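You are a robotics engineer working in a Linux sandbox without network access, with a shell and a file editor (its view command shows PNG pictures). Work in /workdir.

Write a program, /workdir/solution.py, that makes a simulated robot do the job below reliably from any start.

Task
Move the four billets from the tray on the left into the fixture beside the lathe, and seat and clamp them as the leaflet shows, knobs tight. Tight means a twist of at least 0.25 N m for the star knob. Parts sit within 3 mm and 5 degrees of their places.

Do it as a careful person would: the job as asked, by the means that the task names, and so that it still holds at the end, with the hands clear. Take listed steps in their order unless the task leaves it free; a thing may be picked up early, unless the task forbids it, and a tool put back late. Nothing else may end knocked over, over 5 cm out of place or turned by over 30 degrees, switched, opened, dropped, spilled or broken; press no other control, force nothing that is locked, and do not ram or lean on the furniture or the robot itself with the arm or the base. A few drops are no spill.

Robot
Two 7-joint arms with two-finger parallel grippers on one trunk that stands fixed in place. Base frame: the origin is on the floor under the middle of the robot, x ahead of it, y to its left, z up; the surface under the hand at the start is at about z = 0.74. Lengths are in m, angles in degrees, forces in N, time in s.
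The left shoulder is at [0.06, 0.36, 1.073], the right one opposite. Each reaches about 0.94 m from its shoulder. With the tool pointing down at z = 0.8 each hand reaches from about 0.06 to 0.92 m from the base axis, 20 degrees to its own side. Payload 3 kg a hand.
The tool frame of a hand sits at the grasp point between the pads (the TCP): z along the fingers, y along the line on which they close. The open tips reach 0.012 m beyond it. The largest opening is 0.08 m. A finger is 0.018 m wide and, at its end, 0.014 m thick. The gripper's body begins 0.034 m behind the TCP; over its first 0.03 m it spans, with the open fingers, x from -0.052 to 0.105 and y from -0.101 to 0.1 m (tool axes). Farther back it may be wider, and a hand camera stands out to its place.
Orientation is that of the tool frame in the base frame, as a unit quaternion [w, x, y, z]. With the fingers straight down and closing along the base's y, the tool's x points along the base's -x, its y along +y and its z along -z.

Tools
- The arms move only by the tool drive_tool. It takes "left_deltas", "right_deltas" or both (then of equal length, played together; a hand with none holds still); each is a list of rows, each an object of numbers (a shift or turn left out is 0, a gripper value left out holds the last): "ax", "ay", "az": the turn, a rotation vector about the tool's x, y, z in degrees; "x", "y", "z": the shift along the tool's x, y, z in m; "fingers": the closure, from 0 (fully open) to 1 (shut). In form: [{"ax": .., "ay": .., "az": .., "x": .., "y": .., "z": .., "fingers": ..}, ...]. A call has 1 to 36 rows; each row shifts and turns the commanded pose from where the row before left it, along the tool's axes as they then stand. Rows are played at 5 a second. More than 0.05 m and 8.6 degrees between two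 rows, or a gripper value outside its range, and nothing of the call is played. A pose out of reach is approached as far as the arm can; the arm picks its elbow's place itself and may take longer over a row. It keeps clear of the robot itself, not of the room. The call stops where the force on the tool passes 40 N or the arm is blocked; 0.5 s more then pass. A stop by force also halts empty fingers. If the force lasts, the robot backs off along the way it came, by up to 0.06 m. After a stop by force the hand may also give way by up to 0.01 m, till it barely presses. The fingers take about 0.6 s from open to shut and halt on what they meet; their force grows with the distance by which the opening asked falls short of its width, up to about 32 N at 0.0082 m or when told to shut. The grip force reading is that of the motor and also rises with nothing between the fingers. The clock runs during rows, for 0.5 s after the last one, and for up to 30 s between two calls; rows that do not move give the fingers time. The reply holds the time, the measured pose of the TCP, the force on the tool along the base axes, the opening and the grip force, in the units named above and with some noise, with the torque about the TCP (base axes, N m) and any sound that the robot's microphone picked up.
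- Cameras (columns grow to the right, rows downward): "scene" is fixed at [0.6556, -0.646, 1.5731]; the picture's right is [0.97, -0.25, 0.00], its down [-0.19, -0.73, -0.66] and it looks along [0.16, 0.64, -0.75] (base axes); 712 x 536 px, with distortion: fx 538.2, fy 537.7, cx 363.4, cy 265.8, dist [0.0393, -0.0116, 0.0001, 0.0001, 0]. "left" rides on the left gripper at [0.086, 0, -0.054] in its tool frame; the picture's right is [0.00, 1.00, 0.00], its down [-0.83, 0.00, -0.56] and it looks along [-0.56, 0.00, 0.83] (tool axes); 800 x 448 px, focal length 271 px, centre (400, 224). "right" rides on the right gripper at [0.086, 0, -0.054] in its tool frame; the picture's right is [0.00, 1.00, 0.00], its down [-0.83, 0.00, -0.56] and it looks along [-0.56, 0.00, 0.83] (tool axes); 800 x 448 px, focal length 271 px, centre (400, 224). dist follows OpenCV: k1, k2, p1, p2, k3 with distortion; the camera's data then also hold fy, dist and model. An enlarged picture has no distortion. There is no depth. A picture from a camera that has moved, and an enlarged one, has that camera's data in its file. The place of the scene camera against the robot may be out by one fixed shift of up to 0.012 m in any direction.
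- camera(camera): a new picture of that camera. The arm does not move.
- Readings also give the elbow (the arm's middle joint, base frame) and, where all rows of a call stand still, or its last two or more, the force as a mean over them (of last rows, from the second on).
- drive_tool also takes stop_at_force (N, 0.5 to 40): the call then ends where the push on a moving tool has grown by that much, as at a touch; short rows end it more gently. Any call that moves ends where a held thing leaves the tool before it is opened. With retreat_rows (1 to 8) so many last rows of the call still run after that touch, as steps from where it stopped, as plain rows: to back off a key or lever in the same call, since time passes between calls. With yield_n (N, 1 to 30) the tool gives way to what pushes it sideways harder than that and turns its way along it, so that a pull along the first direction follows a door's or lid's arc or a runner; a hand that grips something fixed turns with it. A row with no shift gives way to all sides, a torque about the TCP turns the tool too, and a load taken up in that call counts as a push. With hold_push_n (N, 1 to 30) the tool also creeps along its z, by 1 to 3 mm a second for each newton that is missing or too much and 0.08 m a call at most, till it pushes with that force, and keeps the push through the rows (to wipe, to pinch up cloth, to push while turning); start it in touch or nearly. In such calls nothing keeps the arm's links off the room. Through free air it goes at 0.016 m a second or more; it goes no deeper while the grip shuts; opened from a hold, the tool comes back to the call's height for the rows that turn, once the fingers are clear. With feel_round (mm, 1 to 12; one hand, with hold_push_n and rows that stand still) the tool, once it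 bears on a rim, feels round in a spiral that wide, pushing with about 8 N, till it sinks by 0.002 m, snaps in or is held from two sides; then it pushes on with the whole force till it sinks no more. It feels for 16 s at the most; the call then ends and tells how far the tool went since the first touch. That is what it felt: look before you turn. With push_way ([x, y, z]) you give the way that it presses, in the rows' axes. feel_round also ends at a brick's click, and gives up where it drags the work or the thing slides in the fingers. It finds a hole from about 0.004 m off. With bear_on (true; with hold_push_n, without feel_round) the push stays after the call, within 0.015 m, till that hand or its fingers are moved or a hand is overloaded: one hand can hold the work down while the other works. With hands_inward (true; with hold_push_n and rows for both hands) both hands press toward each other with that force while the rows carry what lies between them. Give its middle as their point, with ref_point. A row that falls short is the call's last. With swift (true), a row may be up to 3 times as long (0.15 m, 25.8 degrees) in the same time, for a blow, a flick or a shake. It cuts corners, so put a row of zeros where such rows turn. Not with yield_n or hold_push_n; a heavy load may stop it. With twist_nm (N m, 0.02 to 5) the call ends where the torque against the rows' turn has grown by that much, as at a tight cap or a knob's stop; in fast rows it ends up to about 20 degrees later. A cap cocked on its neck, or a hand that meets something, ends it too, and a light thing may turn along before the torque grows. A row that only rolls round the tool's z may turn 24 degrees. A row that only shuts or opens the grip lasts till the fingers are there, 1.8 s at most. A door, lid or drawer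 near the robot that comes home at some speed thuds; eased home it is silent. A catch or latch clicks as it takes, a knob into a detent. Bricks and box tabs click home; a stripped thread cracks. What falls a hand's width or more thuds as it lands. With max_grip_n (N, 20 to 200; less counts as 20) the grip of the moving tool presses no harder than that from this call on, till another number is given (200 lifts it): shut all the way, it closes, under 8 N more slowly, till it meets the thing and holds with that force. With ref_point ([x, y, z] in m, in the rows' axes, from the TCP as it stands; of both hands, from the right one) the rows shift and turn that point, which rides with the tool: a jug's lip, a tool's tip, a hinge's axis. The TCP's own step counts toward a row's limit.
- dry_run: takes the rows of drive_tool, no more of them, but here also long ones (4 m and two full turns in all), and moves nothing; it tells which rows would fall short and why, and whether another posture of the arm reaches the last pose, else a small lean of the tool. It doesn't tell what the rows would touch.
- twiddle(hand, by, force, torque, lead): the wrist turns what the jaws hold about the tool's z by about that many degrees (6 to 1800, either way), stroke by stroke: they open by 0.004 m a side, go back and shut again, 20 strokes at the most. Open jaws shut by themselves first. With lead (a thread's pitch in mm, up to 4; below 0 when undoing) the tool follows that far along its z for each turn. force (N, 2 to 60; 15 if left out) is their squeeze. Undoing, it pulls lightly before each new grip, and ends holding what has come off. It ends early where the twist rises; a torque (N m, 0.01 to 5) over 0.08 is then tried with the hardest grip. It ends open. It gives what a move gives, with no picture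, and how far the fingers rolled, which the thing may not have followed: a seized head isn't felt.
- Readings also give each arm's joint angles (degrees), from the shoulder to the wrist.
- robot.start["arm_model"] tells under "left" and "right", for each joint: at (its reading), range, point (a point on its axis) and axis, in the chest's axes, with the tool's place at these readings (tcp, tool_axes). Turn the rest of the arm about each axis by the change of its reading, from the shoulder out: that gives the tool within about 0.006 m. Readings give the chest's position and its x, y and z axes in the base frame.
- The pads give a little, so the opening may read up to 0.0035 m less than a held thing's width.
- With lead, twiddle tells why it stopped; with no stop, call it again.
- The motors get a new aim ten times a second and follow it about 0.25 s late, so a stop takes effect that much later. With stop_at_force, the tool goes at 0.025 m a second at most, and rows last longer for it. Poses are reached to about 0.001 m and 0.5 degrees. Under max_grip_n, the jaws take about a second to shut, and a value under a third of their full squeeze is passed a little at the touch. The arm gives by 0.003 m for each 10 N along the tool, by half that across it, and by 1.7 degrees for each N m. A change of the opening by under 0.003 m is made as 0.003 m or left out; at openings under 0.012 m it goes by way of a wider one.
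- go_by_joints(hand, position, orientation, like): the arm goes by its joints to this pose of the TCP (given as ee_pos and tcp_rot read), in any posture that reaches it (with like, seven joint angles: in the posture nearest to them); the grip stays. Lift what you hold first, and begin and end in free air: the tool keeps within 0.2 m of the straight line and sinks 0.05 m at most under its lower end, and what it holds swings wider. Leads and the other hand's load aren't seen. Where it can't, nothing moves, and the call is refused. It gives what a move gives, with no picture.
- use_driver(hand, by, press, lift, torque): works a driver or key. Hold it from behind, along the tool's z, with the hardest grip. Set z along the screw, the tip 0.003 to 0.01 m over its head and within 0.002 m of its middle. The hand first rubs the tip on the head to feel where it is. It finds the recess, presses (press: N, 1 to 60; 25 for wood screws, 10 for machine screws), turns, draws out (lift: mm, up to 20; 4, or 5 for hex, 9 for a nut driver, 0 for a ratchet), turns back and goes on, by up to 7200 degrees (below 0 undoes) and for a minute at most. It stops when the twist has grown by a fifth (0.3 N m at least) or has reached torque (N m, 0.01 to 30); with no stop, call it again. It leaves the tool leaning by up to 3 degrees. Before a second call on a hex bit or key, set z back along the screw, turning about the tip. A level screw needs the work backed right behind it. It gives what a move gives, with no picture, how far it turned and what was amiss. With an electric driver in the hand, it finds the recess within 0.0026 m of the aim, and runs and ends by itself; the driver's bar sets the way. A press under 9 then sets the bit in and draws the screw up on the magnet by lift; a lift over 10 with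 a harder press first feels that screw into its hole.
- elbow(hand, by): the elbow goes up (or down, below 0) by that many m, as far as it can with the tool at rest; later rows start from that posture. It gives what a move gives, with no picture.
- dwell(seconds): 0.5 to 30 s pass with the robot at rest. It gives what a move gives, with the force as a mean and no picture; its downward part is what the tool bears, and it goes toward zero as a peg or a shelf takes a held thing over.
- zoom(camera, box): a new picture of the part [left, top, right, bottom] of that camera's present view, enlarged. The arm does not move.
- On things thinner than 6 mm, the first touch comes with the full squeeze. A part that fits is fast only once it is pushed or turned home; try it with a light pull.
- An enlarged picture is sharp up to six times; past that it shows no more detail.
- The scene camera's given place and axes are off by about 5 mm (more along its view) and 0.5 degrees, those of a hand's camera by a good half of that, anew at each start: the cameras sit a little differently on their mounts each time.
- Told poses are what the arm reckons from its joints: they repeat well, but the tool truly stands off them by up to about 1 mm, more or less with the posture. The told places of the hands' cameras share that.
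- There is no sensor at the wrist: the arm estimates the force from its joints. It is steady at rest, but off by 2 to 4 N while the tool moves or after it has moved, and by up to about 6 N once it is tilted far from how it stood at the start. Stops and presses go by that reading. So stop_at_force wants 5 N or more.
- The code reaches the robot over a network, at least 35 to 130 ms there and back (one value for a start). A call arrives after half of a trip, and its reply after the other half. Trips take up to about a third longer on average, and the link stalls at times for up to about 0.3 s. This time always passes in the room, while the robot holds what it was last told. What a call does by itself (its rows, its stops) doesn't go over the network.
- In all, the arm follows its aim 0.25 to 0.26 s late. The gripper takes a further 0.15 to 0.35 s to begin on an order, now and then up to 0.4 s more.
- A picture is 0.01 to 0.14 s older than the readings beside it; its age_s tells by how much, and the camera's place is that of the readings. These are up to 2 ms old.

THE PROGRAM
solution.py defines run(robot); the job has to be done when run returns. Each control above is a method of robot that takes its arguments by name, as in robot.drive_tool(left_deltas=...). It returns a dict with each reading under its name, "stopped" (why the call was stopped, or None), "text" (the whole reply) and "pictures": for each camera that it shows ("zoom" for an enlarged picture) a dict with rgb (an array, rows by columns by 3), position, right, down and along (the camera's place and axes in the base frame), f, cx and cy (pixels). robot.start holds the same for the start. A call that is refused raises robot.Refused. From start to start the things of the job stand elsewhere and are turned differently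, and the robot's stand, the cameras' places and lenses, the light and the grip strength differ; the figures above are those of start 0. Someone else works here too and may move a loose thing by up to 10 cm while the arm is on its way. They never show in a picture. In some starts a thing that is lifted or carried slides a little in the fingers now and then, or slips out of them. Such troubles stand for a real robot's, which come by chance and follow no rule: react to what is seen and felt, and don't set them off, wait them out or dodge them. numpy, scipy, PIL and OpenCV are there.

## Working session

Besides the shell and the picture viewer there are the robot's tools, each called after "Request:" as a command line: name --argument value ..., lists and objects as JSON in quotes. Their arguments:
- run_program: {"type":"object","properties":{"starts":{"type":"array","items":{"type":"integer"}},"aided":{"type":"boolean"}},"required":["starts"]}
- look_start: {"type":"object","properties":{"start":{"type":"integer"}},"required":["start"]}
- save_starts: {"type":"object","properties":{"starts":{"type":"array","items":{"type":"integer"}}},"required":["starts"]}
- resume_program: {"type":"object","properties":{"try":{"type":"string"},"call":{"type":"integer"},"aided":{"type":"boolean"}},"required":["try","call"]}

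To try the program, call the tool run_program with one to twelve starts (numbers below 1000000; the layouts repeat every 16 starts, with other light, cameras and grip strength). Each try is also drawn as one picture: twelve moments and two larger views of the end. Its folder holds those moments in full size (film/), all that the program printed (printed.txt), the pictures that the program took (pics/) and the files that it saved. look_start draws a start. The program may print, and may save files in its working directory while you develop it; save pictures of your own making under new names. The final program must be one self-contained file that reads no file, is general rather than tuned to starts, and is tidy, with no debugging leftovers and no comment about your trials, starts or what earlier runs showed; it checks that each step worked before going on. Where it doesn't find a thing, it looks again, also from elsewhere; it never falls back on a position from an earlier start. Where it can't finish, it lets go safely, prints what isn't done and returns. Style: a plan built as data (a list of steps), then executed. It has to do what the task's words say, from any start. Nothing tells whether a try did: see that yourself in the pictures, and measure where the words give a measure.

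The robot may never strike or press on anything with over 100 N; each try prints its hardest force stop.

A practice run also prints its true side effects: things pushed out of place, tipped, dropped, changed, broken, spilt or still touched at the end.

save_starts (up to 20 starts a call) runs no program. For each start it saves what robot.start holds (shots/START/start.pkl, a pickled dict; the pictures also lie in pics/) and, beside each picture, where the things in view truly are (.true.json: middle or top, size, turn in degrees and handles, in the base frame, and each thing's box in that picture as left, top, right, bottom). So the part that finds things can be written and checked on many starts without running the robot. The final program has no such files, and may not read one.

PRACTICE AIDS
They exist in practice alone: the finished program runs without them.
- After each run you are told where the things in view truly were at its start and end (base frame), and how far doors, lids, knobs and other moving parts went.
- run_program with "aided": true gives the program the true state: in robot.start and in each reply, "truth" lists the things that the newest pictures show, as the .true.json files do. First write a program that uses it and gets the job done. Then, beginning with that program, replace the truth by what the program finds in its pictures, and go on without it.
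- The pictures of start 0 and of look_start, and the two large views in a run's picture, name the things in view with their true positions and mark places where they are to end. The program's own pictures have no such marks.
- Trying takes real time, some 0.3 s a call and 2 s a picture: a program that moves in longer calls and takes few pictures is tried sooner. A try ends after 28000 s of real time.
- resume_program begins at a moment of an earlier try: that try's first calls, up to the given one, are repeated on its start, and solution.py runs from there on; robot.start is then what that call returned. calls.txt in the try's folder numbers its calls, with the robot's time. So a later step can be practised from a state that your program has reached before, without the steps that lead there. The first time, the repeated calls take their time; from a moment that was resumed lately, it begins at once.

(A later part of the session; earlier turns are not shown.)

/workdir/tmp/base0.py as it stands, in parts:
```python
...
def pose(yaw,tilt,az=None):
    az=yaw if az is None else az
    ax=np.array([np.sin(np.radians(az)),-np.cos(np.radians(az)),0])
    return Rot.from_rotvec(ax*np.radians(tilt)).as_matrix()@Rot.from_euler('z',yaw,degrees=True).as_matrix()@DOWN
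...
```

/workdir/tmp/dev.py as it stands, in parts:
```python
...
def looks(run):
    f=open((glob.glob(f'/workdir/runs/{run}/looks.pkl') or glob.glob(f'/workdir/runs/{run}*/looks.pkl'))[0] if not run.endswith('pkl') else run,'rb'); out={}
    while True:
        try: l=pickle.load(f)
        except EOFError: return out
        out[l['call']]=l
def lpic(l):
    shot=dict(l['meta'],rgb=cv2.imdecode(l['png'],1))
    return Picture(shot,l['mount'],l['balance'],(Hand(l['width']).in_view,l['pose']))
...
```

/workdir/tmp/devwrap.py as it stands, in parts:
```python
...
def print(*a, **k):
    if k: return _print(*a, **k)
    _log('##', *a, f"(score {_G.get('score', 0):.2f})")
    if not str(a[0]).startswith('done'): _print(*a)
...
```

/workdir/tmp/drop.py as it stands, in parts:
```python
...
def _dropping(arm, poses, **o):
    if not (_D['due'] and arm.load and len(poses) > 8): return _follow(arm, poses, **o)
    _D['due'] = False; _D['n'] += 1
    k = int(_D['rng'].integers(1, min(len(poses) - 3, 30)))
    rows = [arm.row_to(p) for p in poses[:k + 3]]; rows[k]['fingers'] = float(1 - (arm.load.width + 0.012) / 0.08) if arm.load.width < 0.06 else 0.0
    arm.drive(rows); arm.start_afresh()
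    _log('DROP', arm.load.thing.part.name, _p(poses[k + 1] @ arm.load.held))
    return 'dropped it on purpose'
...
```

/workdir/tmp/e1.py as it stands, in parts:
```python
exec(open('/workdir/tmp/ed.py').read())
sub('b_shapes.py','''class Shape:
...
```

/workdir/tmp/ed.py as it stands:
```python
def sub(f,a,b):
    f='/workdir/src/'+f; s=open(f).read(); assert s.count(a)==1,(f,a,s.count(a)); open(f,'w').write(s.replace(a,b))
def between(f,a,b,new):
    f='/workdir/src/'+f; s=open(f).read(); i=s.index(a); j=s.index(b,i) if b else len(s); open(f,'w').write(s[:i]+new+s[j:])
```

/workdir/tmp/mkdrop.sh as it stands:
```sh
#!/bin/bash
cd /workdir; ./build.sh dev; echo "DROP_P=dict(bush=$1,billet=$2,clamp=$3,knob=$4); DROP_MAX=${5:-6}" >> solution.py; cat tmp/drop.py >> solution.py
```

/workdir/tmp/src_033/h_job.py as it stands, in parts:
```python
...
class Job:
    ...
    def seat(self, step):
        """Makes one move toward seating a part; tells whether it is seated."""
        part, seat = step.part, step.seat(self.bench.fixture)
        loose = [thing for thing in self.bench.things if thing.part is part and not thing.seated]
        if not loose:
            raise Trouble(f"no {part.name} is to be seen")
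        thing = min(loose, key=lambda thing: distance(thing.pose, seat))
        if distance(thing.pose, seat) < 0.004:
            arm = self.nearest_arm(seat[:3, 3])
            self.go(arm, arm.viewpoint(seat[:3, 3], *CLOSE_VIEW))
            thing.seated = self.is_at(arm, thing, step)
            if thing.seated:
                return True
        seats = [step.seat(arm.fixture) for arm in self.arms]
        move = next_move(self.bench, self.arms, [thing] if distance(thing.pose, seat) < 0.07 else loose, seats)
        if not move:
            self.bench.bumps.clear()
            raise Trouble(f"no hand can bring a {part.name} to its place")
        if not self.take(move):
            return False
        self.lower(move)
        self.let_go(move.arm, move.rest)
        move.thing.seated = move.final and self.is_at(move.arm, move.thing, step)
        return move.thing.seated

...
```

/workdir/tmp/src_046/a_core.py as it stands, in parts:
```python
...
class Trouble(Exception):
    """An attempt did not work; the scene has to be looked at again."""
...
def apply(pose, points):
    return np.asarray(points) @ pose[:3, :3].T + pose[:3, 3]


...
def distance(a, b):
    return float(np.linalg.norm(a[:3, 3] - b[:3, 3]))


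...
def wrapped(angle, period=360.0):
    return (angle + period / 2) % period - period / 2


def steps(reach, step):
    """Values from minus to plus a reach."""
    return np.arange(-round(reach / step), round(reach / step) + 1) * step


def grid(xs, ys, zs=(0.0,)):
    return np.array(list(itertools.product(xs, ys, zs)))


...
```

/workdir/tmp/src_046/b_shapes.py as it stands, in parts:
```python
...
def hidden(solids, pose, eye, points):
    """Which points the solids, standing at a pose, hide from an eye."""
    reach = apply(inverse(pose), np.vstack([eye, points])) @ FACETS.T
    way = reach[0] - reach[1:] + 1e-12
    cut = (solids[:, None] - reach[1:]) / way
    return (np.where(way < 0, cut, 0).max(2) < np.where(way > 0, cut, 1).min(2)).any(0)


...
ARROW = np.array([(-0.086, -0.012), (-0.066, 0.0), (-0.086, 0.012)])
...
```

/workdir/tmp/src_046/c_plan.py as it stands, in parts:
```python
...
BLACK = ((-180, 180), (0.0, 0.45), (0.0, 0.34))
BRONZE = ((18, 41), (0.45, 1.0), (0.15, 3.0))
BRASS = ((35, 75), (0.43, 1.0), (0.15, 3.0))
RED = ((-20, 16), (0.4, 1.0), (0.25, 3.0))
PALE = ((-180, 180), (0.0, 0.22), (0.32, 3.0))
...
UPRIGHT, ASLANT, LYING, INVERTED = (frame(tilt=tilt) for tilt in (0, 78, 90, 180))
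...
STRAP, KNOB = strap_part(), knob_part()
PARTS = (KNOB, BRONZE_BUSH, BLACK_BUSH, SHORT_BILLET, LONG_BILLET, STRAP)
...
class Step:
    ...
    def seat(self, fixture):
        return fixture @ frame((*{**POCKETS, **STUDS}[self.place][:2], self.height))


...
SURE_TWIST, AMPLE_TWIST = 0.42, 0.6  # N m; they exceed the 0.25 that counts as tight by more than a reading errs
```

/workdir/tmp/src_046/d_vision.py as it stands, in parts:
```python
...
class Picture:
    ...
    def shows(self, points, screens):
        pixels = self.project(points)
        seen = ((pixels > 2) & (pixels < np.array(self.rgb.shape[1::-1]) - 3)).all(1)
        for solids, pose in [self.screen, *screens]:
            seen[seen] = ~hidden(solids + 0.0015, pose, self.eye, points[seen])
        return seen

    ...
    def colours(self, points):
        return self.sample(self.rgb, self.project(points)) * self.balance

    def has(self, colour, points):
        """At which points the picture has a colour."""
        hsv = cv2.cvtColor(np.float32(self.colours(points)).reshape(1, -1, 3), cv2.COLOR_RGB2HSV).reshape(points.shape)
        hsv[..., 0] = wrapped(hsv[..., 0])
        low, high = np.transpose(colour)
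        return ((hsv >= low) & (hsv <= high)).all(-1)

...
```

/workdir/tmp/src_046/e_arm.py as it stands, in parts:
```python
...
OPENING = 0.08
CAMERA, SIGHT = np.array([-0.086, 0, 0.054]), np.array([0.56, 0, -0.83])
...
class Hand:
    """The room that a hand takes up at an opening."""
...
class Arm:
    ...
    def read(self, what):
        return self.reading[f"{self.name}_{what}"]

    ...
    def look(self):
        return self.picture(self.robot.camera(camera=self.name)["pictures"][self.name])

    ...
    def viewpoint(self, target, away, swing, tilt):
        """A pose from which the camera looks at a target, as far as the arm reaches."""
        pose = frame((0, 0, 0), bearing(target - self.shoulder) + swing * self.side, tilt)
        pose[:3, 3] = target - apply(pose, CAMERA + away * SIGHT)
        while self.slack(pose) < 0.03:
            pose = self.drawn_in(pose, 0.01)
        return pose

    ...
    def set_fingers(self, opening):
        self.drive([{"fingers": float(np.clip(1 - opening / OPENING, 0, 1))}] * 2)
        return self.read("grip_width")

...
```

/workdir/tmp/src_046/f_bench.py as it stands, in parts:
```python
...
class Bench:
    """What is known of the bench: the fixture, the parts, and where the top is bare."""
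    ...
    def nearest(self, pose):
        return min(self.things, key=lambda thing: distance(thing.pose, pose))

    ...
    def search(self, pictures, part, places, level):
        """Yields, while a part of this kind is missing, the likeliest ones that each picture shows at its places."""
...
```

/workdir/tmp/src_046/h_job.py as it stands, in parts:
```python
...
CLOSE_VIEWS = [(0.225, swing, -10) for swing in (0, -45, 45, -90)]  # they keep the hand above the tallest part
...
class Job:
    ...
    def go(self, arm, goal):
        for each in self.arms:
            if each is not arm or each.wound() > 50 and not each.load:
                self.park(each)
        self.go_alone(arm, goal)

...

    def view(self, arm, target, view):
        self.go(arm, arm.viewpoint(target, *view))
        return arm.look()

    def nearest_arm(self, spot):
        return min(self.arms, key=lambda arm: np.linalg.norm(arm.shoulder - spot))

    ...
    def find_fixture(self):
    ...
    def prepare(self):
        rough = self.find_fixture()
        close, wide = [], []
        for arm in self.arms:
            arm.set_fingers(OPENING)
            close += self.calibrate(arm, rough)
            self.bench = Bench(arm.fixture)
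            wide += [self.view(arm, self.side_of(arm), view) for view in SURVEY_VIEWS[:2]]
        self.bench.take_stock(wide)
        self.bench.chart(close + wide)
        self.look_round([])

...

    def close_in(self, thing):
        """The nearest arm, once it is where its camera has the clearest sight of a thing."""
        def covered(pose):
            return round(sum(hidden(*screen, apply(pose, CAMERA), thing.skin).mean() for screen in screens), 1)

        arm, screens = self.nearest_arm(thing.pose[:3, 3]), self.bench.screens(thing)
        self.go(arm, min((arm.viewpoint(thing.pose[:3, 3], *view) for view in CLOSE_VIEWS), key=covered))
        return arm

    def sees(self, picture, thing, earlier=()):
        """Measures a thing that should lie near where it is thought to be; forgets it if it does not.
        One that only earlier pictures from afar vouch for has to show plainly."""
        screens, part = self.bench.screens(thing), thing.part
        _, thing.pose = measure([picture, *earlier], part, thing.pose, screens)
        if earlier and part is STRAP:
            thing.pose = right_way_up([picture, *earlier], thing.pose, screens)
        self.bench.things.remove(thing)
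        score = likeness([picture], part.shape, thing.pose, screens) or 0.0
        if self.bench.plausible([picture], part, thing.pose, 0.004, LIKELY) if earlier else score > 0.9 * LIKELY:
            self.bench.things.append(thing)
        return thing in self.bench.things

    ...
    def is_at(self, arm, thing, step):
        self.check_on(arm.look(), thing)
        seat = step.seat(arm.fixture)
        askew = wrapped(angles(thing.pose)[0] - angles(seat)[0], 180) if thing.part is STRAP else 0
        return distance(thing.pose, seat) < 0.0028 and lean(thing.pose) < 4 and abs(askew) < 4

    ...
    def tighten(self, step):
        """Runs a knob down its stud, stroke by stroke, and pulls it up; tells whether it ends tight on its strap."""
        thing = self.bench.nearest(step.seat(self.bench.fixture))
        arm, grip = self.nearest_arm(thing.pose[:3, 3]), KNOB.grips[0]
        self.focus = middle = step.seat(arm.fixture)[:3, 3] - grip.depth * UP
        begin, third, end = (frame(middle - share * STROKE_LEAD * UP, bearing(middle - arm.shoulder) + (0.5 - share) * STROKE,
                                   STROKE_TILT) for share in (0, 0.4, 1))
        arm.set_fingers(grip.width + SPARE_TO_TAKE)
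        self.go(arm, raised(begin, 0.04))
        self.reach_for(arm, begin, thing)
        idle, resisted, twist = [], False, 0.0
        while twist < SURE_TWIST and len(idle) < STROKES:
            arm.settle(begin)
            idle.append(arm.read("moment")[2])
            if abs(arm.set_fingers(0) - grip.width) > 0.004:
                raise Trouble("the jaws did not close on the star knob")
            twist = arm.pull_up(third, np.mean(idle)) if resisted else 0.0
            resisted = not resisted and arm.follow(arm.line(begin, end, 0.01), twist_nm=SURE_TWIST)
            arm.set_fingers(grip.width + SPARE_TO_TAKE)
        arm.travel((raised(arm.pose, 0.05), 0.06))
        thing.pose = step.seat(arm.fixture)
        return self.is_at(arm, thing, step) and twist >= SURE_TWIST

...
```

```bash
cd /workdir; grep "star knob" tmp/o1.txt | awk '{print $(NF>12?9:9),$10,$11}' | head -0; grep "star knob" tmp/o1.txt | grep -o "col.*\] lean [0-9]*" | sort | uniq | head -40; cat > tmp/e3.py <<'EOF'
exec(open('/workdir/tmp/ed.py').read())
sub('c_plan.py','BRONZE = ((18, 41),','BRONZE = ((24, 41),')
sub('h_job.py','''    def view(self, arm, target, view):
        self.go(arm, arm.viewpoint(target, *view))
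        return arm.look()
''','''    def go_to_look(self, arm, viewpoint):
        """The fingers are in the camera's way unless they are wide open."""
        self.go(arm, viewpoint)
        if arm.read("grip_width") < OPENING - 0.003:
            arm.set_fingers(OPENING)
        return arm

    def view(self, arm, target, view):
        return self.go_to_look(arm, arm.viewpoint(target, *view)).look()
''')
sub('h_job.py','''            arm.set_fingers(OPENING)
            close +=''','''            close +=''')
between('h_job.py','    def close_in(self, thing):','    def sees(','''    def close_in(self, thing):
        """The nearest arm, once it is where its camera has the clearest sight of a thing."""
        def covered(pose):
            screens = [(Hand(OPENING).in_view, pose), *self.bench.screens(thing)]
            return round(sum(hidden(*screen, apply(pose, CAMERA), thing.skin).mean() for screen in screens), 1)

        arm = self.nearest_arm(thing.pose[:3, 3])
        return self.go_to_look(arm, min((arm.viewpoint(thing.pose[:3, 3], *view) for view in CLOSE_VIEWS), key=covered))

''')
EOF
python tmp/e3.py; cat > tmp/t32.py <<'EOF'
# replay take_stock on logged wide pictures for some parts
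exec(open('/workdir/tmp/dev.py').read())
names=sys.argv[1].split(',')
for run in sorted(sum([glob.glob(f'/workdir/runs/{r}*') for r in sys.argv[2:]],[])):
    L=list(looks(run.split('/')[-1]).values())
    pre=[l for l in L if not l['things'] and l['fixture'] is not None]
    ps=[lpic(l) for l in pre]; b=Bench(pre[-1]['fixture']); out=[]
    ref=next(l for l in L if l['things'])['things']
    for part in PARTS:
        if not any(n in part.name for n in names): continue
        places=[b.places(p,part,b.tiles,UPRIGHT,part.stands[0]) for p in ps]
        for t in b.search(ps,part,places,level=True):
            b.things.append(t); d=min(distance(t.pose,p) for n,p,_ in ref if n==part.name)
            faces = apply(t.pose, part.shape.coat[part.shape.normals @ t.pose[2, :3] > 0.6])
            hs=[]
            for p in ps:
                sh=p.shows(faces,b.screens(t))
                if sh.sum()>5: hs.append((round(float(np.median(wrapped(cv2.cvtColor(np.float32(p.colours(faces[sh])).reshape(1,-1,3),cv2.COLOR_RGB2HSV)[0,:,0])))),round(float(p.has(part.colour,faces[sh]).mean()),1)))
            out.append(f'{part.name[:5]} {d*1000:.0f} {hs}')
    print(run[-8:],len(pre),*out,flush=True)
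EOF
(timeout 570 python tmp/t32.py bronze,knob 041 > tmp/o1.txt 2>&1 &); timeout 570 python tmp/t32.py bronze,knob 046 > tmp/o2.txt 2>&1; sleep 10; cat tmp/o1.txt tmp/o2.txt | sed 's/), (/|/g; s/, /:/g; s/\[(//g; s/)\]//g'
```

```text
col 0.54 [ 3. 10. 44.] lean 38
col 0.54 [ 3. 11. 43.] lean 37
col 0.58 [ 3. 10. 44.] lean 36
col 0.58 [ 3. 11. 44.] lean 36
col 0.58 [ 3. 11. 44.] lean 37
col 0.60 [ 3. 11. 43.] lean 40
col 0.62 [ 3.  4. 41.] lean 162
col 0.62 [ 3.  9. 39.] lean 0
col 1.00 [1. 2. 3.] lean 0
col 1.00 [2. 2. 2.] lean 0
col 1.00 [2. 2. 3.] lean 0
col 1.00 [2. 3. 3.] lean 0
col 1.00 [2. 3. 5.] lean 90
col 1.00 [3. 3. 3.] lean 0
col 1.00 [3. 3. 3.] lean 90
col 1.00 [3. 3. 4.] lean 89
col 1.00 [3. 3. 4.] lean 90
col 1.00 [3. 3. 5.] lean 90
col 1.00 [4. 4. 5.] lean 52
col 1.00 [5. 6. 8.] lean 53
start106 4 star  0 3:1.0|2:1.0 star  0 2:1.0|2:1.0|3:1.0 bronz 0 31:1.0|30:0.8|30:0.9|31:0.9 bronz 0 30:0.9|32:0.9|31:0.9
start107 4 star  0 2:1.0|2:1.0 star  0 2:1.0|2:1.0 bronz 0 31:1.0|30:0.8|30:1.0|31:0.9 bronz 0 30:0.9|32:0.9|31:1.0
start108 4 star  0 1:1.0|2:1.0|3:1.0 star  0 3:1.0|2:1.0|3:1.0 bronz 0 30:0.9|31:1.0|31:1.0 bronz 0 31:0.8|32:0.9|32:0.9
start109 4 star  0 2:1.0|1:1.0 star  0 1:1.0|2:1.0|3:1.0 bronz 0 31:0.9|31:1.0|31:1.0 bronz 0 30:0.7|31:1.0|31:1.0
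start110 4 star  0 2:1.0|2:1.0|2:1.0 star  0 2:1.0|1:1.0 bronz 0 30:1.0|31:1.0|31:1.0 bronz 0 31:0.9|32:1.0|31:1.0
start111 4 star  0 2:1.0|1:1.0 star  3 1:1.0|2:1.0 bronz 0 32:0.9|32:1.0|32:0.9 bronz 0 31:0.8|33:1.0|32:1.0
start112 4 star  0 1:1.0|2:1.0|2:1.0 star  0 2:1.0|2:1.0|2:1.0 bronz 0 30:1.0|30:1.0|31:1.0 bronz 0 31:0.9|31:0.9|31:0.9
start113 4 star  0 2:1.0|1:1.0 star  0 1:1.0|1:1.0|3:1.0 bronz 0 31:0.9|32:1.0|31:1.0 bronz 0 30:0.8|31:0.9|31:0.9
start114 4 star  0 2:1.0|2:1.0 star  0 2:1.0|2:1.0|3:1.0 bronz 0 30:1.0|32:1.0|31:1.0 bronz 0 30:0.9|32:1.0|32:1.0
start115 4 star  0 2:1.0|2:1.0|2:1.0 star  0 2:1.0|2:1.0|3:1.0 bronz 0 30:0.9|30:0.8|31:1.0|30:0.9 bronz 0 30:1.0|32:0.9|31:0.9
start116 4 star  0 2:1.0|2:1.0 star  0 2:1.0|2:1.0|2:1.0 bronz 0 32:1.0|30:0.9|30:1.0|30:1.0 bronz 0 31:0.9|31:1.0|31:1.0
start117 4 star  0 2:1.0|2:1.0 star  0 2:1.0|2:1.0|3:1.0 bronz 0 32:0.9|31:1.0|30:1.0 bronz 0 30:0.8|32:0.9|31:1.0
start118 4 star  0 1:1.0|2:1.0|3:1.0 star  0 1:1.0|1:1.0|3:1.0 bronz 0 31:0.9|30:1.0|30:1.0 bronz 0 30:0.8|31:1.0|31:1.0
start119 4 star  0 2:1.0|2:1.0 star  0 2:1.0|2:1.0|3:1.0 bronz 0 31:0.9|30:0.8|30:1.0|31:0.9 bronz 0 30:1.0|32:1.0|32:1.0
start120 4 star  0 2:1.0|2:1.0 star  0 2:1.0|2:1.0|2:1.0 bronz 0 31:1.0|30:0.9|33:1.0|29:0.9 bronz 0 30:0.9|31:0.9|31:1.0
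start121 4 star  0 2:1.0|2:1.0|3:1.0 star  0 2:1.0|2:1.0|3:1.0 bronz 0 32:1.0|31:1.0|31:1.0 bronz 0 30:0.9|32:1.0|32:1.0
start122 4 star  0 2:1.0|2:1.0 star  0 2:1.0|2:1.0|3:1.0 bronz 0 31:1.0|30:0.9|30:1.0|30:0.9 bronz 0 30:0.9|31:1.0|31:1.0
start123 4 star  0 2:1.0|2:1.0 star  0 2:1.0|2:1.0 bronz 0 30:1.0|30:0.9|30:1.0|30:0.9 bronz 0 30:0.9|31:1.0|31:1.0
start124 4 star  0 1:1.0|2:1.0|3:0.9 star  0 3:1.0|2:1.0|4:0.8 bronz 0 32:0.8|31:1.0|31:1.0 bronz 0 30:0.9|32:0.9|31:1.0
start125 4 star  0 2:1.0|2:1.0 star  0 2:1.0|2:1.0|3:1.0 bronz 0 31:0.9|31:1.0|31:1.0 bronz 0 30:0.9|31:1.0|31:0.9
start126 4 star  0 2:1.0|2:1.0 star  0 2:1.0|2:1.0|3:1.0 bronz 0 31:1.0|31:1.0|31:1.0 bronz 0 30:0.9|31:1.0|31:1.0
start127 4 star  0 2:1.0|0:1.0 star  0 1:1.0|1:1.0 bronz 0 31:0.9|31:1.0|31:1.0 bronz 0 31:0.9|32:0.9|32:1.0
start128 4 star  0 2:1.0|2:1.0|3:1.0 star  0 2:1.0|2:1.0|3:1.0 bronz 0 31:1.0|31:1.0|31:1.0 bronz 0 31:0.9|31:1.0|31:1.0
start129 4 star  0 2:1.0|1:1.0 star  0 2:1.0|1:1.0|3:1.0 bronz 0 31:1.0|31:1.0|30:1.0 bronz 0 31:0.9|31:1.0|31:0.9
```

```bash
cd /workdir; cat > tmp/t33.py <<'EOF'
exec(open('/workdir/tmp/dev.py').read())
out=[]
for run in sorted(sum([glob.glob(f'/workdir/runs/{r}*') for r in sys.argv[1:]],[])):
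    L=list(looks(run.split('/')[-1]).values()); fx=L[-1]['fixture']
    o=[]
    for l in L[:3]:
        p=lpic(l); pt=apply(fx,np.array([(*ARROW.mean(0),0)]))+grid(*[steps(.012,.003)]*2)
        hsv=cv2.cvtColor(np.float32(p.colours(pt)).reshape(1,-1,3),cv2.COLOR_RGB2HSV)[0]
        red=hsv[p.has(RED,pt)]
        if len(red): o.append(f"{np.median(wrapped(red[:,0])):.0f}/{len(red)}/{(wrapped(red[:,0])<12).sum()}")
    out.append(run[-3:]+' '+' '.join(o))
print(' | '.join(out))
EOF
python tmp/t33.py 033 041 046
```

```text
100 1/21/21 1/27/27 1/27/27 | 101 1/22/22 1/23/23 2/25/25 | 102 2/22/22 2/21/21 2/26/26 | 103 2/30/30 3/26/26 3/26/26 | 104 3/31/31 3/30/30 3/31/31 | 105 3/27/27 3/28/28 3/31/31 | t96 1/23/23 2/26/26 2/27/27 | t97 -2/24/24 -1/29/29 -1/27/27 | t98 4/28/28 4/30/30 4/27/27 | t99 -0/26/26 0/25/25 1/26/26 | 106 2/31/31 3/25/25 3/30/30 | 107 2/25/25 3/28/28 3/26/26 | 108 0/22/22 1/27/27 1/28/28 | 109 3/28/28 3/27/27 3/28/28 | 110 1/26/26 2/24/24 2/31/31 | 111 3/28/28 4/26/26 3/32/32 | 112 -3/27/27 -1/25/25 -0/26/26 | 113 3/30/30 3/28/28 3/27/27 | 114 3/29/29 3/28/28 3/31/31 | 115 1/26/26 2/26/26 2/27/27 | 116 1/21/21 2/26/26 2/26/26 | 117 0/26/26 2/28/28 2/30/30 | 118 1/27/27 2/27/27 2/29/29 | 119 3/31/31 4/31/31 4/32/32 | 120 4/32/32 3/29/29 4/30/30 | 121 3/30/30 3/29/29 3/27/27 | 122 3/34/34 3/28/28 3/28/28 | 123 -0/27/27 1/26/26 0/30/30 | 124 2/28/28 3/24/24 3/29/29 | 125 2/25/25 3/25/25 3/24/24 | 126 0/25/25 1/27/27 1/25/25 | 127 1/17/17 2/24/24 3/22/22 | 128 2/23/23 3/25/25 2/29/29 | 129 1/30/30 2/25/25 2/26/26
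```

```bash
cd /workdir; cat > tmp/e3.py <<'EOF'
exec(open('/workdir/tmp/ed.py').read())
sub('c_plan.py','RED = ((-20, 16),','RED = ((-20, 12),')
sub('h_job.py','''        rough = self.find_fixture()
''','''        rough = self.find_fixture()
        self.focus = rough[:3, 3]
''')
sub('h_job.py','''        thing = self.bench.nearest(step.seat(self.bench.fixture))
        arm, grip''','''        thing = self.bench.nearest(step.seat(self.bench.fixture))
        if thing.part is not KNOB:
            raise Trouble("no star knob is to be seen on the stud")
        arm, grip''')
sub('h_job.py','''        return self.is_at(arm, thing, step) and twist >= SURE_TWIST''','''        thing.seated = self.is_at(arm, thing, step)
        return thing.seated and twist >= SURE_TWIST''')
EOF
python tmp/e3.py; sed -i 's/min(len(poses) - 3, 30)/min(len(poses) - 3, DROP_K)/' tmp/drop.py; sed -i 's/DROP_MAX=${5:-6}"/DROP_MAX=${5:-6}; DROP_K=${6:-30}"/' tmp/mkdrop.sh; cat tmp/mkdrop.sh; tmp/mkdrop.sh 0.1 0.7 0.3 0.2 4 12; python tmp/smoke.py
```

```text
#!/bin/bash
cd /workdir; ./build.sh dev; echo "DROP_P=dict(bush=$1,billet=$2,clamp=$3,knob=$4); DROP_MAX=${5:-6}; DROP_K=${6:-30}" >> solution.py; cat tmp/drop.py >> solution.py
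1633 solution.py
smoke ok
```

Request:
run_program --starts '[2,4,6,7,9,10,12,13]' --aided true

```text
start 2: the program ran to its end; ended at 861 s after 455 calls; force stops 0; side effects: none; picture: runs/047_start2/film.png
truly, at the start (base frame, m): black seat bush middle [0.631, 0.186, 0.754], turned -88.0 degrees; long aluminium billet middle [0.709, 0.418, 0.781], turned -122.0 degrees; black seat bush middle [0.827, 0.157, 0.754], turned -82.0 degrees; long aluminium billet middle [0.737, 0.299, 0.781], turned -122.0 degrees; strap clamp middle [0.788, -0.269, 0.759], turned -100.0 degrees; bronze seat bush middle [0.709, 0.181, 0.754], turned -102.0 degrees; short brass billet middle [0.663, 0.344, 0.775], turned -122.0 degrees; bronze seat bush middle [0.918, 0.181, 0.754], turned -109.0 degrees; short brass billet middle [0.782, 0.372, 0.775], turned -122.0 degrees; strap clamp middle [0.777, -0.338, 0.759], turned -100.0 degrees; star knob middle [0.666, -0.263, 0.753], turned -81.0 degrees; star knob middle [0.619, -0.363, 0.753], turned -76.0 degrees; strap rest middle [0.783, -0.304, 0.748], turned -100.0 degrees; blue billet tray middle [0.723, 0.358, 0.75], turned -122.0 degrees
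truly, at the end (base frame, m): black seat bush middle [0.732, 0.0, 0.766], turned -118.0 degrees; long aluminium billet middle [0.829, 0.001, 0.789], turned -121.0 degrees; black seat bush middle [0.828, 0.0, 0.766], turned -7.0 degrees; long aluminium billet middle [0.733, 0.0, 0.789], turned -133.0 degrees; strap clamp middle [0.78, -0.1, 0.817], turned -90.0 degrees; bronze seat bush middle [0.828, -0.1, 0.766], turned -132.0 degrees; short brass billet middle [0.828, -0.1, 0.782], turned 149.0 degrees; bronze seat bush middle [0.732, -0.1, 0.766], turned -71.0 degrees; short brass billet middle [0.732, -0.1, 0.782], turned -119.0 degrees; strap clamp middle [0.78, 0.0, 0.83], turned -90.0 degrees; star knob middle [0.78, 0.0, 0.861], turned -76.0 degrees; star knob middle [0.78, -0.1, 0.848], turned -75.0 degrees; blue billet tray middle [0.723, 0.358, 0.75], turned -122.0 degrees; strap rest middle [0.783, -0.304, 0.748], turned -100.0 degrees
seat the near right bronze seat bush: the left arm stopped in row 23 (left hand): the held thing left the tool; the commanded pose is now the measured one
seat the far left long aluminium billet: the left arm dropped it on purpose
seat the near left long aluminium billet: the left arm dropped it on purpose
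seat the far right short brass billet: the left arm dropped it on purpose
seat the far right short brass billet: the left arm dropped it on purpose
calls 455 pics 75 sim 861s real 1105s cpu 128s mem 276

start 4: the program ran to its end; ended at 970 s after 492 calls; force stops 0; side effects: none; picture: runs/047_start4/film.png
truly, at the start (base frame, m): black seat bush middle [0.604, 0.143, 0.754], turned -71.0 degrees; long aluminium billet middle [0.711, 0.399, 0.781], turned -126.0 degrees; black seat bush middle [0.74, 0.15, 0.754], turned -65.0 degrees; long aluminium billet middle [0.729, 0.279, 0.781], turned -126.0 degrees; strap clamp middle [0.854, -0.326, 0.759], turned -127.0 degrees; bronze seat bush middle [0.619, 0.043, 0.754], turned -96.0 degrees; short brass billet middle [0.66, 0.33, 0.775], turned -126.0 degrees; bronze seat bush middle [0.915, 0.172, 0.754], turned -126.0 degrees; short brass billet middle [0.78, 0.348, 0.775], turned -126.0 degrees; strap clamp middle [0.813, -0.382, 0.759], turned -127.0 degrees; star knob middle [0.658, -0.213, 0.753], turned -53.0 degrees; star knob middle [0.621, -0.347, 0.753], turned -97.0 degrees; strap rest middle [0.834, -0.354, 0.748], turned -127.0 degrees; blue billet tray middle [0.72, 0.339, 0.75], turned -126.0 degrees
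truly, at the end (base frame, m): black seat bush middle [0.828, 0.0, 0.766], turned 4.0 degrees; long aluminium billet middle [0.732, 0.0, 0.789], turned -135.0 degrees; black seat bush middle [0.732, 0.0, 0.766], turned -95.0 degrees; long aluminium billet middle [0.828, -0.001, 0.789], turned -126.0 degrees; strap clamp middle [0.78, -0.1, 0.817], turned -90.0 degrees; bronze seat bush middle [0.828, -0.1, 0.766], turned 159.0 degrees; short brass billet middle [0.732, -0.1, 0.782], turned -57.0 degrees; bronze seat bush middle [0.732, -0.1, 0.766], turned -142.0 degrees; short brass billet middle [0.828, -0.1, 0.782], turned 176.0 degrees; strap clamp middle [0.78, 0.0, 0.83], turned -90.0 degrees; star knob middle [0.78, -0.1, 0.848], turned -75.0 degrees; star knob middle [0.78, 0.0, 0.861], turned -75.0 degrees; blue billet tray middle [0.719, 0.337, 0.75], turned -126.0 degrees
seat the far left long aluminium billet: the left arm dropped it on purpose
seat the far left long aluminium billet: the left arm dropped it on purpose
seat the far right short brass billet: the left arm stopped in row 5 (left hand): the held thing left the tool; the commanded pose is now the measured one
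seat the far right short brass billet: the left arm dropped it on purpose
seat the far right short brass billet: the left arm dropped it on purpose
calls 492 pics 81 sim 970s real 1273s cpu 201s mem 274

start 6: the program ran to its end; ended at 898 s after 449 calls; force stops 0; side effects: none; picture: runs/047_start6/film.png
truly, at the start (base frame, m): black seat bush middle [0.607, 0.145, 0.754], turned -111.0 degrees; long aluminium billet middle [0.691, 0.364, 0.781], turned -77.0 degrees; black seat bush middle [0.814, 0.154, 0.754], turned -82.0 degrees; long aluminium billet middle [0.794, 0.299, 0.781], turned -77.0 degrees; strap clamp middle [0.848, -0.247, 0.759], turned -82.0 degrees; bronze seat bush middle [0.731, 0.117, 0.754], turned -102.0 degrees; short brass billet middle [0.71, 0.28, 0.775], turned -77.0 degrees; bronze seat bush middle [0.899, 0.169, 0.754], turned -68.0 degrees; short brass billet middle [0.775, 0.383, 0.775], turned -77.0 degrees; strap clamp middle [0.857, -0.317, 0.759], turned -82.0 degrees; star knob middle [0.719, -0.253, 0.753], turned -72.0 degrees; star knob middle [0.634, -0.247, 0.753], turned -115.0 degrees; blue billet tray middle [0.742, 0.332, 0.75], turned -77.0 degrees
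truly, at the end (base frame, m): black seat bush middle [0.828, 0.0, 0.766], turned -53.0 degrees; long aluminium billet middle [0.829, 0.0, 0.789], turned -77.0 degrees; black seat bush middle [0.732, 0.0, 0.766], turned -113.0 degrees; long aluminium billet middle [0.732, 0.0, 0.789], turned -47.0 degrees; strap clamp middle [0.78, -0.1, 0.817], turned -90.0 degrees; bronze seat bush middle [0.828, -0.1, 0.766], turned -147.0 degrees; short brass billet middle [0.828, -0.1, 0.782], turned -169.0 degrees; bronze seat bush middle [0.732, -0.1, 0.766], turned -53.0 degrees; short brass billet middle [0.732, -0.1, 0.782], turned -132.0 degrees; strap clamp middle [0.78, 0.0, 0.83], turned -90.0 degrees; star knob middle [0.78, 0.0, 0.861], turned -75.0 degrees; star knob middle [0.78, -0.1, 0.848], turned -134.0 degrees; blue billet tray middle [0.743, 0.332, 0.75], turned -77.0 degrees
seat the far right bronze seat bush: the right arm dropped it on purpose
seat the far right short brass billet: the left arm dropped it on purpose
seat the far right short brass billet: the left arm dropped it on purpose
seat the far right short brass billet: the right arm dropped it on purpose
calls 449 pics 74 sim 898s real 1193s cpu 169s mem 276

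start 7: the program ran to its end; ended at 1128 s after 494 calls; force stops 0; side effects: none; picture: runs/047_start7/film.png
truly, at the start (base frame, m): black seat bush middle [0.612, 0.128, 0.754], turned -126.0 degrees; long aluminium billet middle [0.762, 0.347, 0.781], turned -96.0 degrees; black seat bush middle [0.782, 0.119, 0.754], turned -106.0 degrees; long aluminium billet middle [0.839, 0.253, 0.781], turned -96.0 degrees; strap clamp middle [0.898, -0.308, 0.759], turned -124.0 degrees; bronze seat bush middle [0.617, 0.015, 0.754], turned -97.0 degrees; short brass billet middle [0.754, 0.262, 0.775], turned -96.0 degrees; bronze seat bush middle [0.877, 0.142, 0.754], turned -84.0 degrees; short brass billet middle [0.847, 0.339, 0.775], turned -96.0 degrees; strap clamp middle [0.859, -0.366, 0.759], turned -124.0 degrees; star knob middle [0.751, -0.285, 0.753], turned -53.0 degrees; star knob middle [0.588, -0.323, 0.753], turned -95.0 degrees
truly, at the end (base frame, m): black seat bush middle [0.828, 0.0, 0.766], turned 144.0 degrees; long aluminium billet middle [0.828, 0.0, 0.789], turned -58.0 degrees; black seat bush middle [0.732, -0.001, 0.766], turned -76.0 degrees; long aluminium billet middle [0.732, -0.001, 0.789], turned -125.0 degrees; strap clamp middle [0.78, -0.1, 0.817], turned -90.0 degrees; bronze seat bush middle [0.828, -0.1, 0.766], turned 158.0 degrees; short brass billet middle [0.828, -0.1, 0.782], turned 175.0 degrees; bronze seat bush middle [0.732, -0.1, 0.766], turned -55.0 degrees; short brass billet middle [0.732, -0.1, 0.782], turned -86.0 degrees; strap clamp middle [0.78, 0.0, 0.83], turned -90.0 degrees; star knob middle [0.78, -0.1, 0.848], turned -15.0 degrees; star knob middle [0.78, 0.0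, 0.861], turned -73.0 degrees
seat the far left long aluminium billet: the left arm dropped it on purpose
seat the far right short brass billet: the right arm dropped it on purpose
seat the near right short brass billet: the left arm dropped it on purpose
seat the near right short brass billet: the left arm dropped it on purpose
calls 494 pics 90 sim 1128s real 1524s cpu 374s mem 276

start 9: the program ran to its end; ended at 1184 s after 517 calls; force stops 0; side effects: none; picture: runs/047_start9/film.png
truly, at the start (base frame, m): black seat bush middle [0.627, 0.124, 0.754], turned -103.0 degrees; long aluminium billet middle [0.72, 0.38, 0.781], turned -98.0 degrees; black seat bush middle [0.803, 0.158, 0.754], turned -91.0 degrees; long aluminium billet middle [0.793, 0.283, 0.781], turned -98.0 degrees; strap clamp middle [0.812, -0.282, 0.759], turned -89.0 degrees; bronze seat bush middle [0.716, 0.145, 0.754], turned -58.0 degrees; short brass billet middle [0.708, 0.295, 0.775], turned -98.0 degrees; bronze seat bush middle [0.885, 0.141, 0.754], turned -113.0 degrees; short brass billet middle [0.805, 0.368, 0.775], turned -98.0 degrees; strap clamp middle [0.814, -0.352, 0.759], turned -89.0 degrees; star knob middle [0.625, -0.135, 0.753], turned -108.0 degrees; star knob middle [0.653, -0.243, 0.753], turned -62.0 degrees; blue billet tray middle [0.757, 0.331, 0.75], turned -98.0 degrees; strap rest middle [0.813, -0.317, 0.748], turned -89.0 degrees
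truly, at the end (base frame, m): black seat bush middle [0.828, 0.0, 0.766], turned -44.0 degrees; long aluminium billet middle [0.828, 0.0, 0.789], turned -97.0 degrees; black seat bush middle [0.732, 0.0, 0.766], turned -122.0 degrees; long aluminium billet middle [0.732, 0.0, 0.789], turned 100.0 degrees; strap clamp middle [0.78, -0.1, 0.817], turned -90.0 degrees; bronze seat bush middle [0.828, -0.1, 0.766], turned -103.0 degrees; short brass billet middle [0.828, -0.1, 0.782], turned 157.0 degrees; bronze seat bush middle [0.733, -0.1, 0.766], turned -103.0 degrees; short brass billet middle [0.733, -0.1, 0.782], turned -143.0 degrees; strap clamp middle [0.78, 0.0, 0.83], turned -90.0 degrees; star knob middle [0.78, -0.1, 0.848], turned -135.0 degrees; star knob middle [0.78, 0.0, 0.861], turned -75.0 degrees; blue billet tray middle [0.757, 0.331, 0.75], turned -98.0 degrees
seat the near left long aluminium billet: the left arm dropped it on purpose
seat the near left long aluminium billet: the left arm dropped it on purpose
seat the near left long aluminium billet: the left arm dropped it on purpose
seat the near left long aluminium billet: the left arm stopped in row 5 (left hand): the held thing left the tool; the commanded pose is now the measured one
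seat the near left long aluminium billet: the left arm dropped it on purpose
calls 517 pics 92 sim 1184s real 1538s cpu 362s mem 276

start 10: the program ran to its end; ended at 809 s after 439 calls; force stops 0; side effects: none; picture: runs/047_start10/film.png
truly, at the start (base frame, m): black seat bush middle [0.606, 0.14, 0.754], turned -87.0 degrees; long aluminium billet middle [0.719, 0.41, 0.781], turned -94.0 degrees; black seat bush middle [0.768, 0.126, 0.754], turned -87.0 degrees; long aluminium billet middle [0.798, 0.318, 0.781], turned -94.0 degrees; strap clamp middle [0.851, -0.252, 0.759], turned -124.0 degrees; bronze seat bush middle [0.596, 0.015, 0.754], turned -91.0 degrees; short brass billet middle [0.712, 0.325, 0.775], turned -94.0 degrees; bronze seat bush middle [0.891, 0.116, 0.754], turned -71.0 degrees; short brass billet middle [0.805, 0.404, 0.775], turned -94.0 degrees; strap clamp middle [0.812, -0.31, 0.759], turned -124.0 degrees; star knob middle [0.684, -0.277, 0.753], turned -57.0 degrees; star knob middle [0.697, -0.398, 0.753], turned -102.0 degrees; blue billet tray middle [0.759, 0.364, 0.75], turned -94.0 degrees; strap rest middle [0.832, -0.281, 0.748], turned -124.0 degrees
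truly, at the end (base frame, m): black seat bush middle [0.828, 0.0, 0.766], turned 19.0 degrees; long aluminium billet middle [0.829, 0.0, 0.789], turned -93.0 degrees; black seat bush middle [0.732, 0.0, 0.766], turned -57.0 degrees; long aluminium billet middle [0.732, 0.0, 0.789], turned -64.0 degrees; strap clamp middle [0.78, -0.1, 0.817], turned -90.0 degrees; bronze seat bush middle [0.828, -0.1, 0.766], turned -136.0 degrees; short brass billet middle [0.828, -0.1, 0.782], turned 176.0 degrees; bronze seat bush middle [0.732, -0.1, 0.766], turned -55.0 degrees; short brass billet middle [0.732, -0.1, 0.782], turned -139.0 degrees; strap clamp middle [0.78, 0.0, 0.83], turned -90.0 degrees; star knob middle [0.78, -0.1, 0.848], turned -75.0 degrees; star knob middle [0.78, 0.0, 0.861], turned -75.0 degrees; blue billet tray middle [0.759, 0.364, 0.75], turned -94.0 degrees
seat the far left black seat bush: the left arm dropped it on purpose
seat the far left long aluminium billet: the left arm dropped it on purpose
seat the far left long aluminium billet: the left arm dropped it on purpose
seat the far right short brass billet: the left arm dropped it on purpose
calls 439 pics 69 sim 809s real 984s cpu 132s mem 276

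start 12: the program ran to its end; ended at 981 s after 484 calls; force stops 0; side effects: none; picture: runs/047_start12/film.png
truly, at the start (base frame, m): black seat bush middle [0.601, 0.166, 0.754], turned -101.0 degrees; long aluminium billet middle [0.71, 0.339, 0.781], turned -88.0 degrees; black seat bush middle [0.804, 0.127, 0.754], turned -86.0 degrees; long aluminium billet middle [0.799, 0.257, 0.781], turned -88.0 degrees; strap clamp middle [0.838, -0.218, 0.759], turned -76.0 degrees; bronze seat bush middle [0.731, 0.112, 0.754], turned -82.0 degrees; short brass billet middle [0.714, 0.254, 0.775], turned -88.0 degrees; bronze seat bush middle [0.885, 0.102, 0.754], turned -117.0 degrees; short brass billet middle [0.796, 0.343, 0.775], turned -88.0 degrees; strap clamp middle [0.855, -0.286, 0.759], turned -76.0 degrees; star knob middle [0.627, -0.174, 0.753], turned -116.0 degrees; star knob middle [0.765, -0.35, 0.753], turned -89.0 degrees; blue billet tray middle [0.755, 0.298, 0.75], turned -88.0 degrees
truly, at the end (base frame, m): black seat bush middle [0.828, 0.0, 0.766], turned 169.0 degrees; long aluminium billet middle [0.828, 0.001, 0.789], turned -88.0 degrees; black seat bush middle [0.732, 0.0, 0.766], turned -116.0 degrees; long aluminium billet middle [0.732, -0.001, 0.789], turned -57.0 degrees; strap clamp middle [0.781, -0.1, 0.817], turned -90.0 degrees; bronze seat bush middle [0.828, -0.1, 0.766], turned -127.0 degrees; short brass billet middle [0.828, -0.1, 0.782], turned 168.0 degrees; bronze seat bush middle [0.732, -0.1, 0.766], turned -118.0 degrees; short brass billet middle [0.732, -0.101, 0.782], turned -133.0 degrees; strap clamp middle [0.78, 0.0, 0.83], turned -90.0 degrees; star knob middle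 [0.78, -0.1, 0.848], turned 46.0 degrees; star knob middle [0.78, 0.0, 0.861], turned -142.0 degrees; blue billet tray middle [0.755, 0.298, 0.75], turned -88.0 degrees
seat the right strap clamp: the right arm dropped it on purpose
seat the right strap clamp: the right arm dropped it on purpose
seat the left star knob: the left arm dropped it on purpose
seat the left star knob: the right arm dropped it on purpose
calls 484 pics 74 sim 981s real 1279s cpu 201s mem 276

start 13: the program ran to its end; ended at 868 s after 449 calls; force stops 0; side effects: none; picture: runs/047_start13/film.png
truly, at the start (base frame, m): black seat bush middle [0.629, 0.168, 0.754], turned -119.0 degrees; long aluminium billet middle [0.671, 0.366, 0.781], turned -77.0 degrees; black seat bush middle [0.803, 0.166, 0.754], turned -103.0 degrees; long aluminium billet middle [0.775, 0.301, 0.781], turned -77.0 degrees; strap clamp middle [0.894, -0.295, 0.759], turned -122.0 degrees; bronze seat bush middle [0.716, 0.135, 0.754], turned -70.0 degrees; short brass billet middle [0.691, 0.282, 0.775], turned -77.0 degrees; bronze seat bush middle [0.912, 0.181, 0.754], turned -115.0 degrees; short brass billet middle [0.755, 0.385, 0.775], turned -77.0 degrees; strap clamp middle [0.857, -0.354, 0.759], turned -122.0 degrees; star knob middle [0.599, -0.216, 0.753], turned -66.0 degrees; star knob middle [0.715, -0.411, 0.753], turned -52.0 degrees; blue billet tray middle [0.723, 0.334, 0.75], turned -77.0 degrees
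truly, at the end (base frame, m): black seat bush middle [0.828, 0.0, 0.766], turned 150.0 degrees; long aluminium billet middle [0.732, 0.0, 0.789], turned -47.0 degrees; black seat bush middle [0.732, 0.0, 0.766], turned -73.0 degrees; long aluminium billet middle [0.829, -0.001, 0.789], turned -17.0 degrees; strap clamp middle [0.78, -0.101, 0.817], turned -90.0 degrees; bronze seat bush middle [0.828, -0.1, 0.766], turned -114.0 degrees; short brass billet middle [0.733, -0.1, 0.782], turned -113.0 degrees; bronze seat bush middle [0.732, -0.1, 0.766], turned -130.0 degrees; short brass billet middle [0.829, -0.1, 0.782], turned 133.0 degrees; strap clamp middle [0.78, 0.0, 0.83], turned -90.0 degrees; star knob middle [0.78, 0.0, 0.861], turned -76.0 degrees; star knob middle [0.78, -0.1, 0.848], turned -16.0 degrees; blue billet tray middle [0.723, 0.334, 0.75], turned -77.0 degrees
seat the far left long aluminium billet: the left arm dropped it on purpose
seat the far left long aluminium billet: the left arm dropped it on purpose
seat the near left long aluminium billet: the left arm dropped it on purpose
seat the far right short brass billet: the left arm dropped it on purpose
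calls 449 pics 72 sim 868s real 1040s cpu 125s mem 276
```

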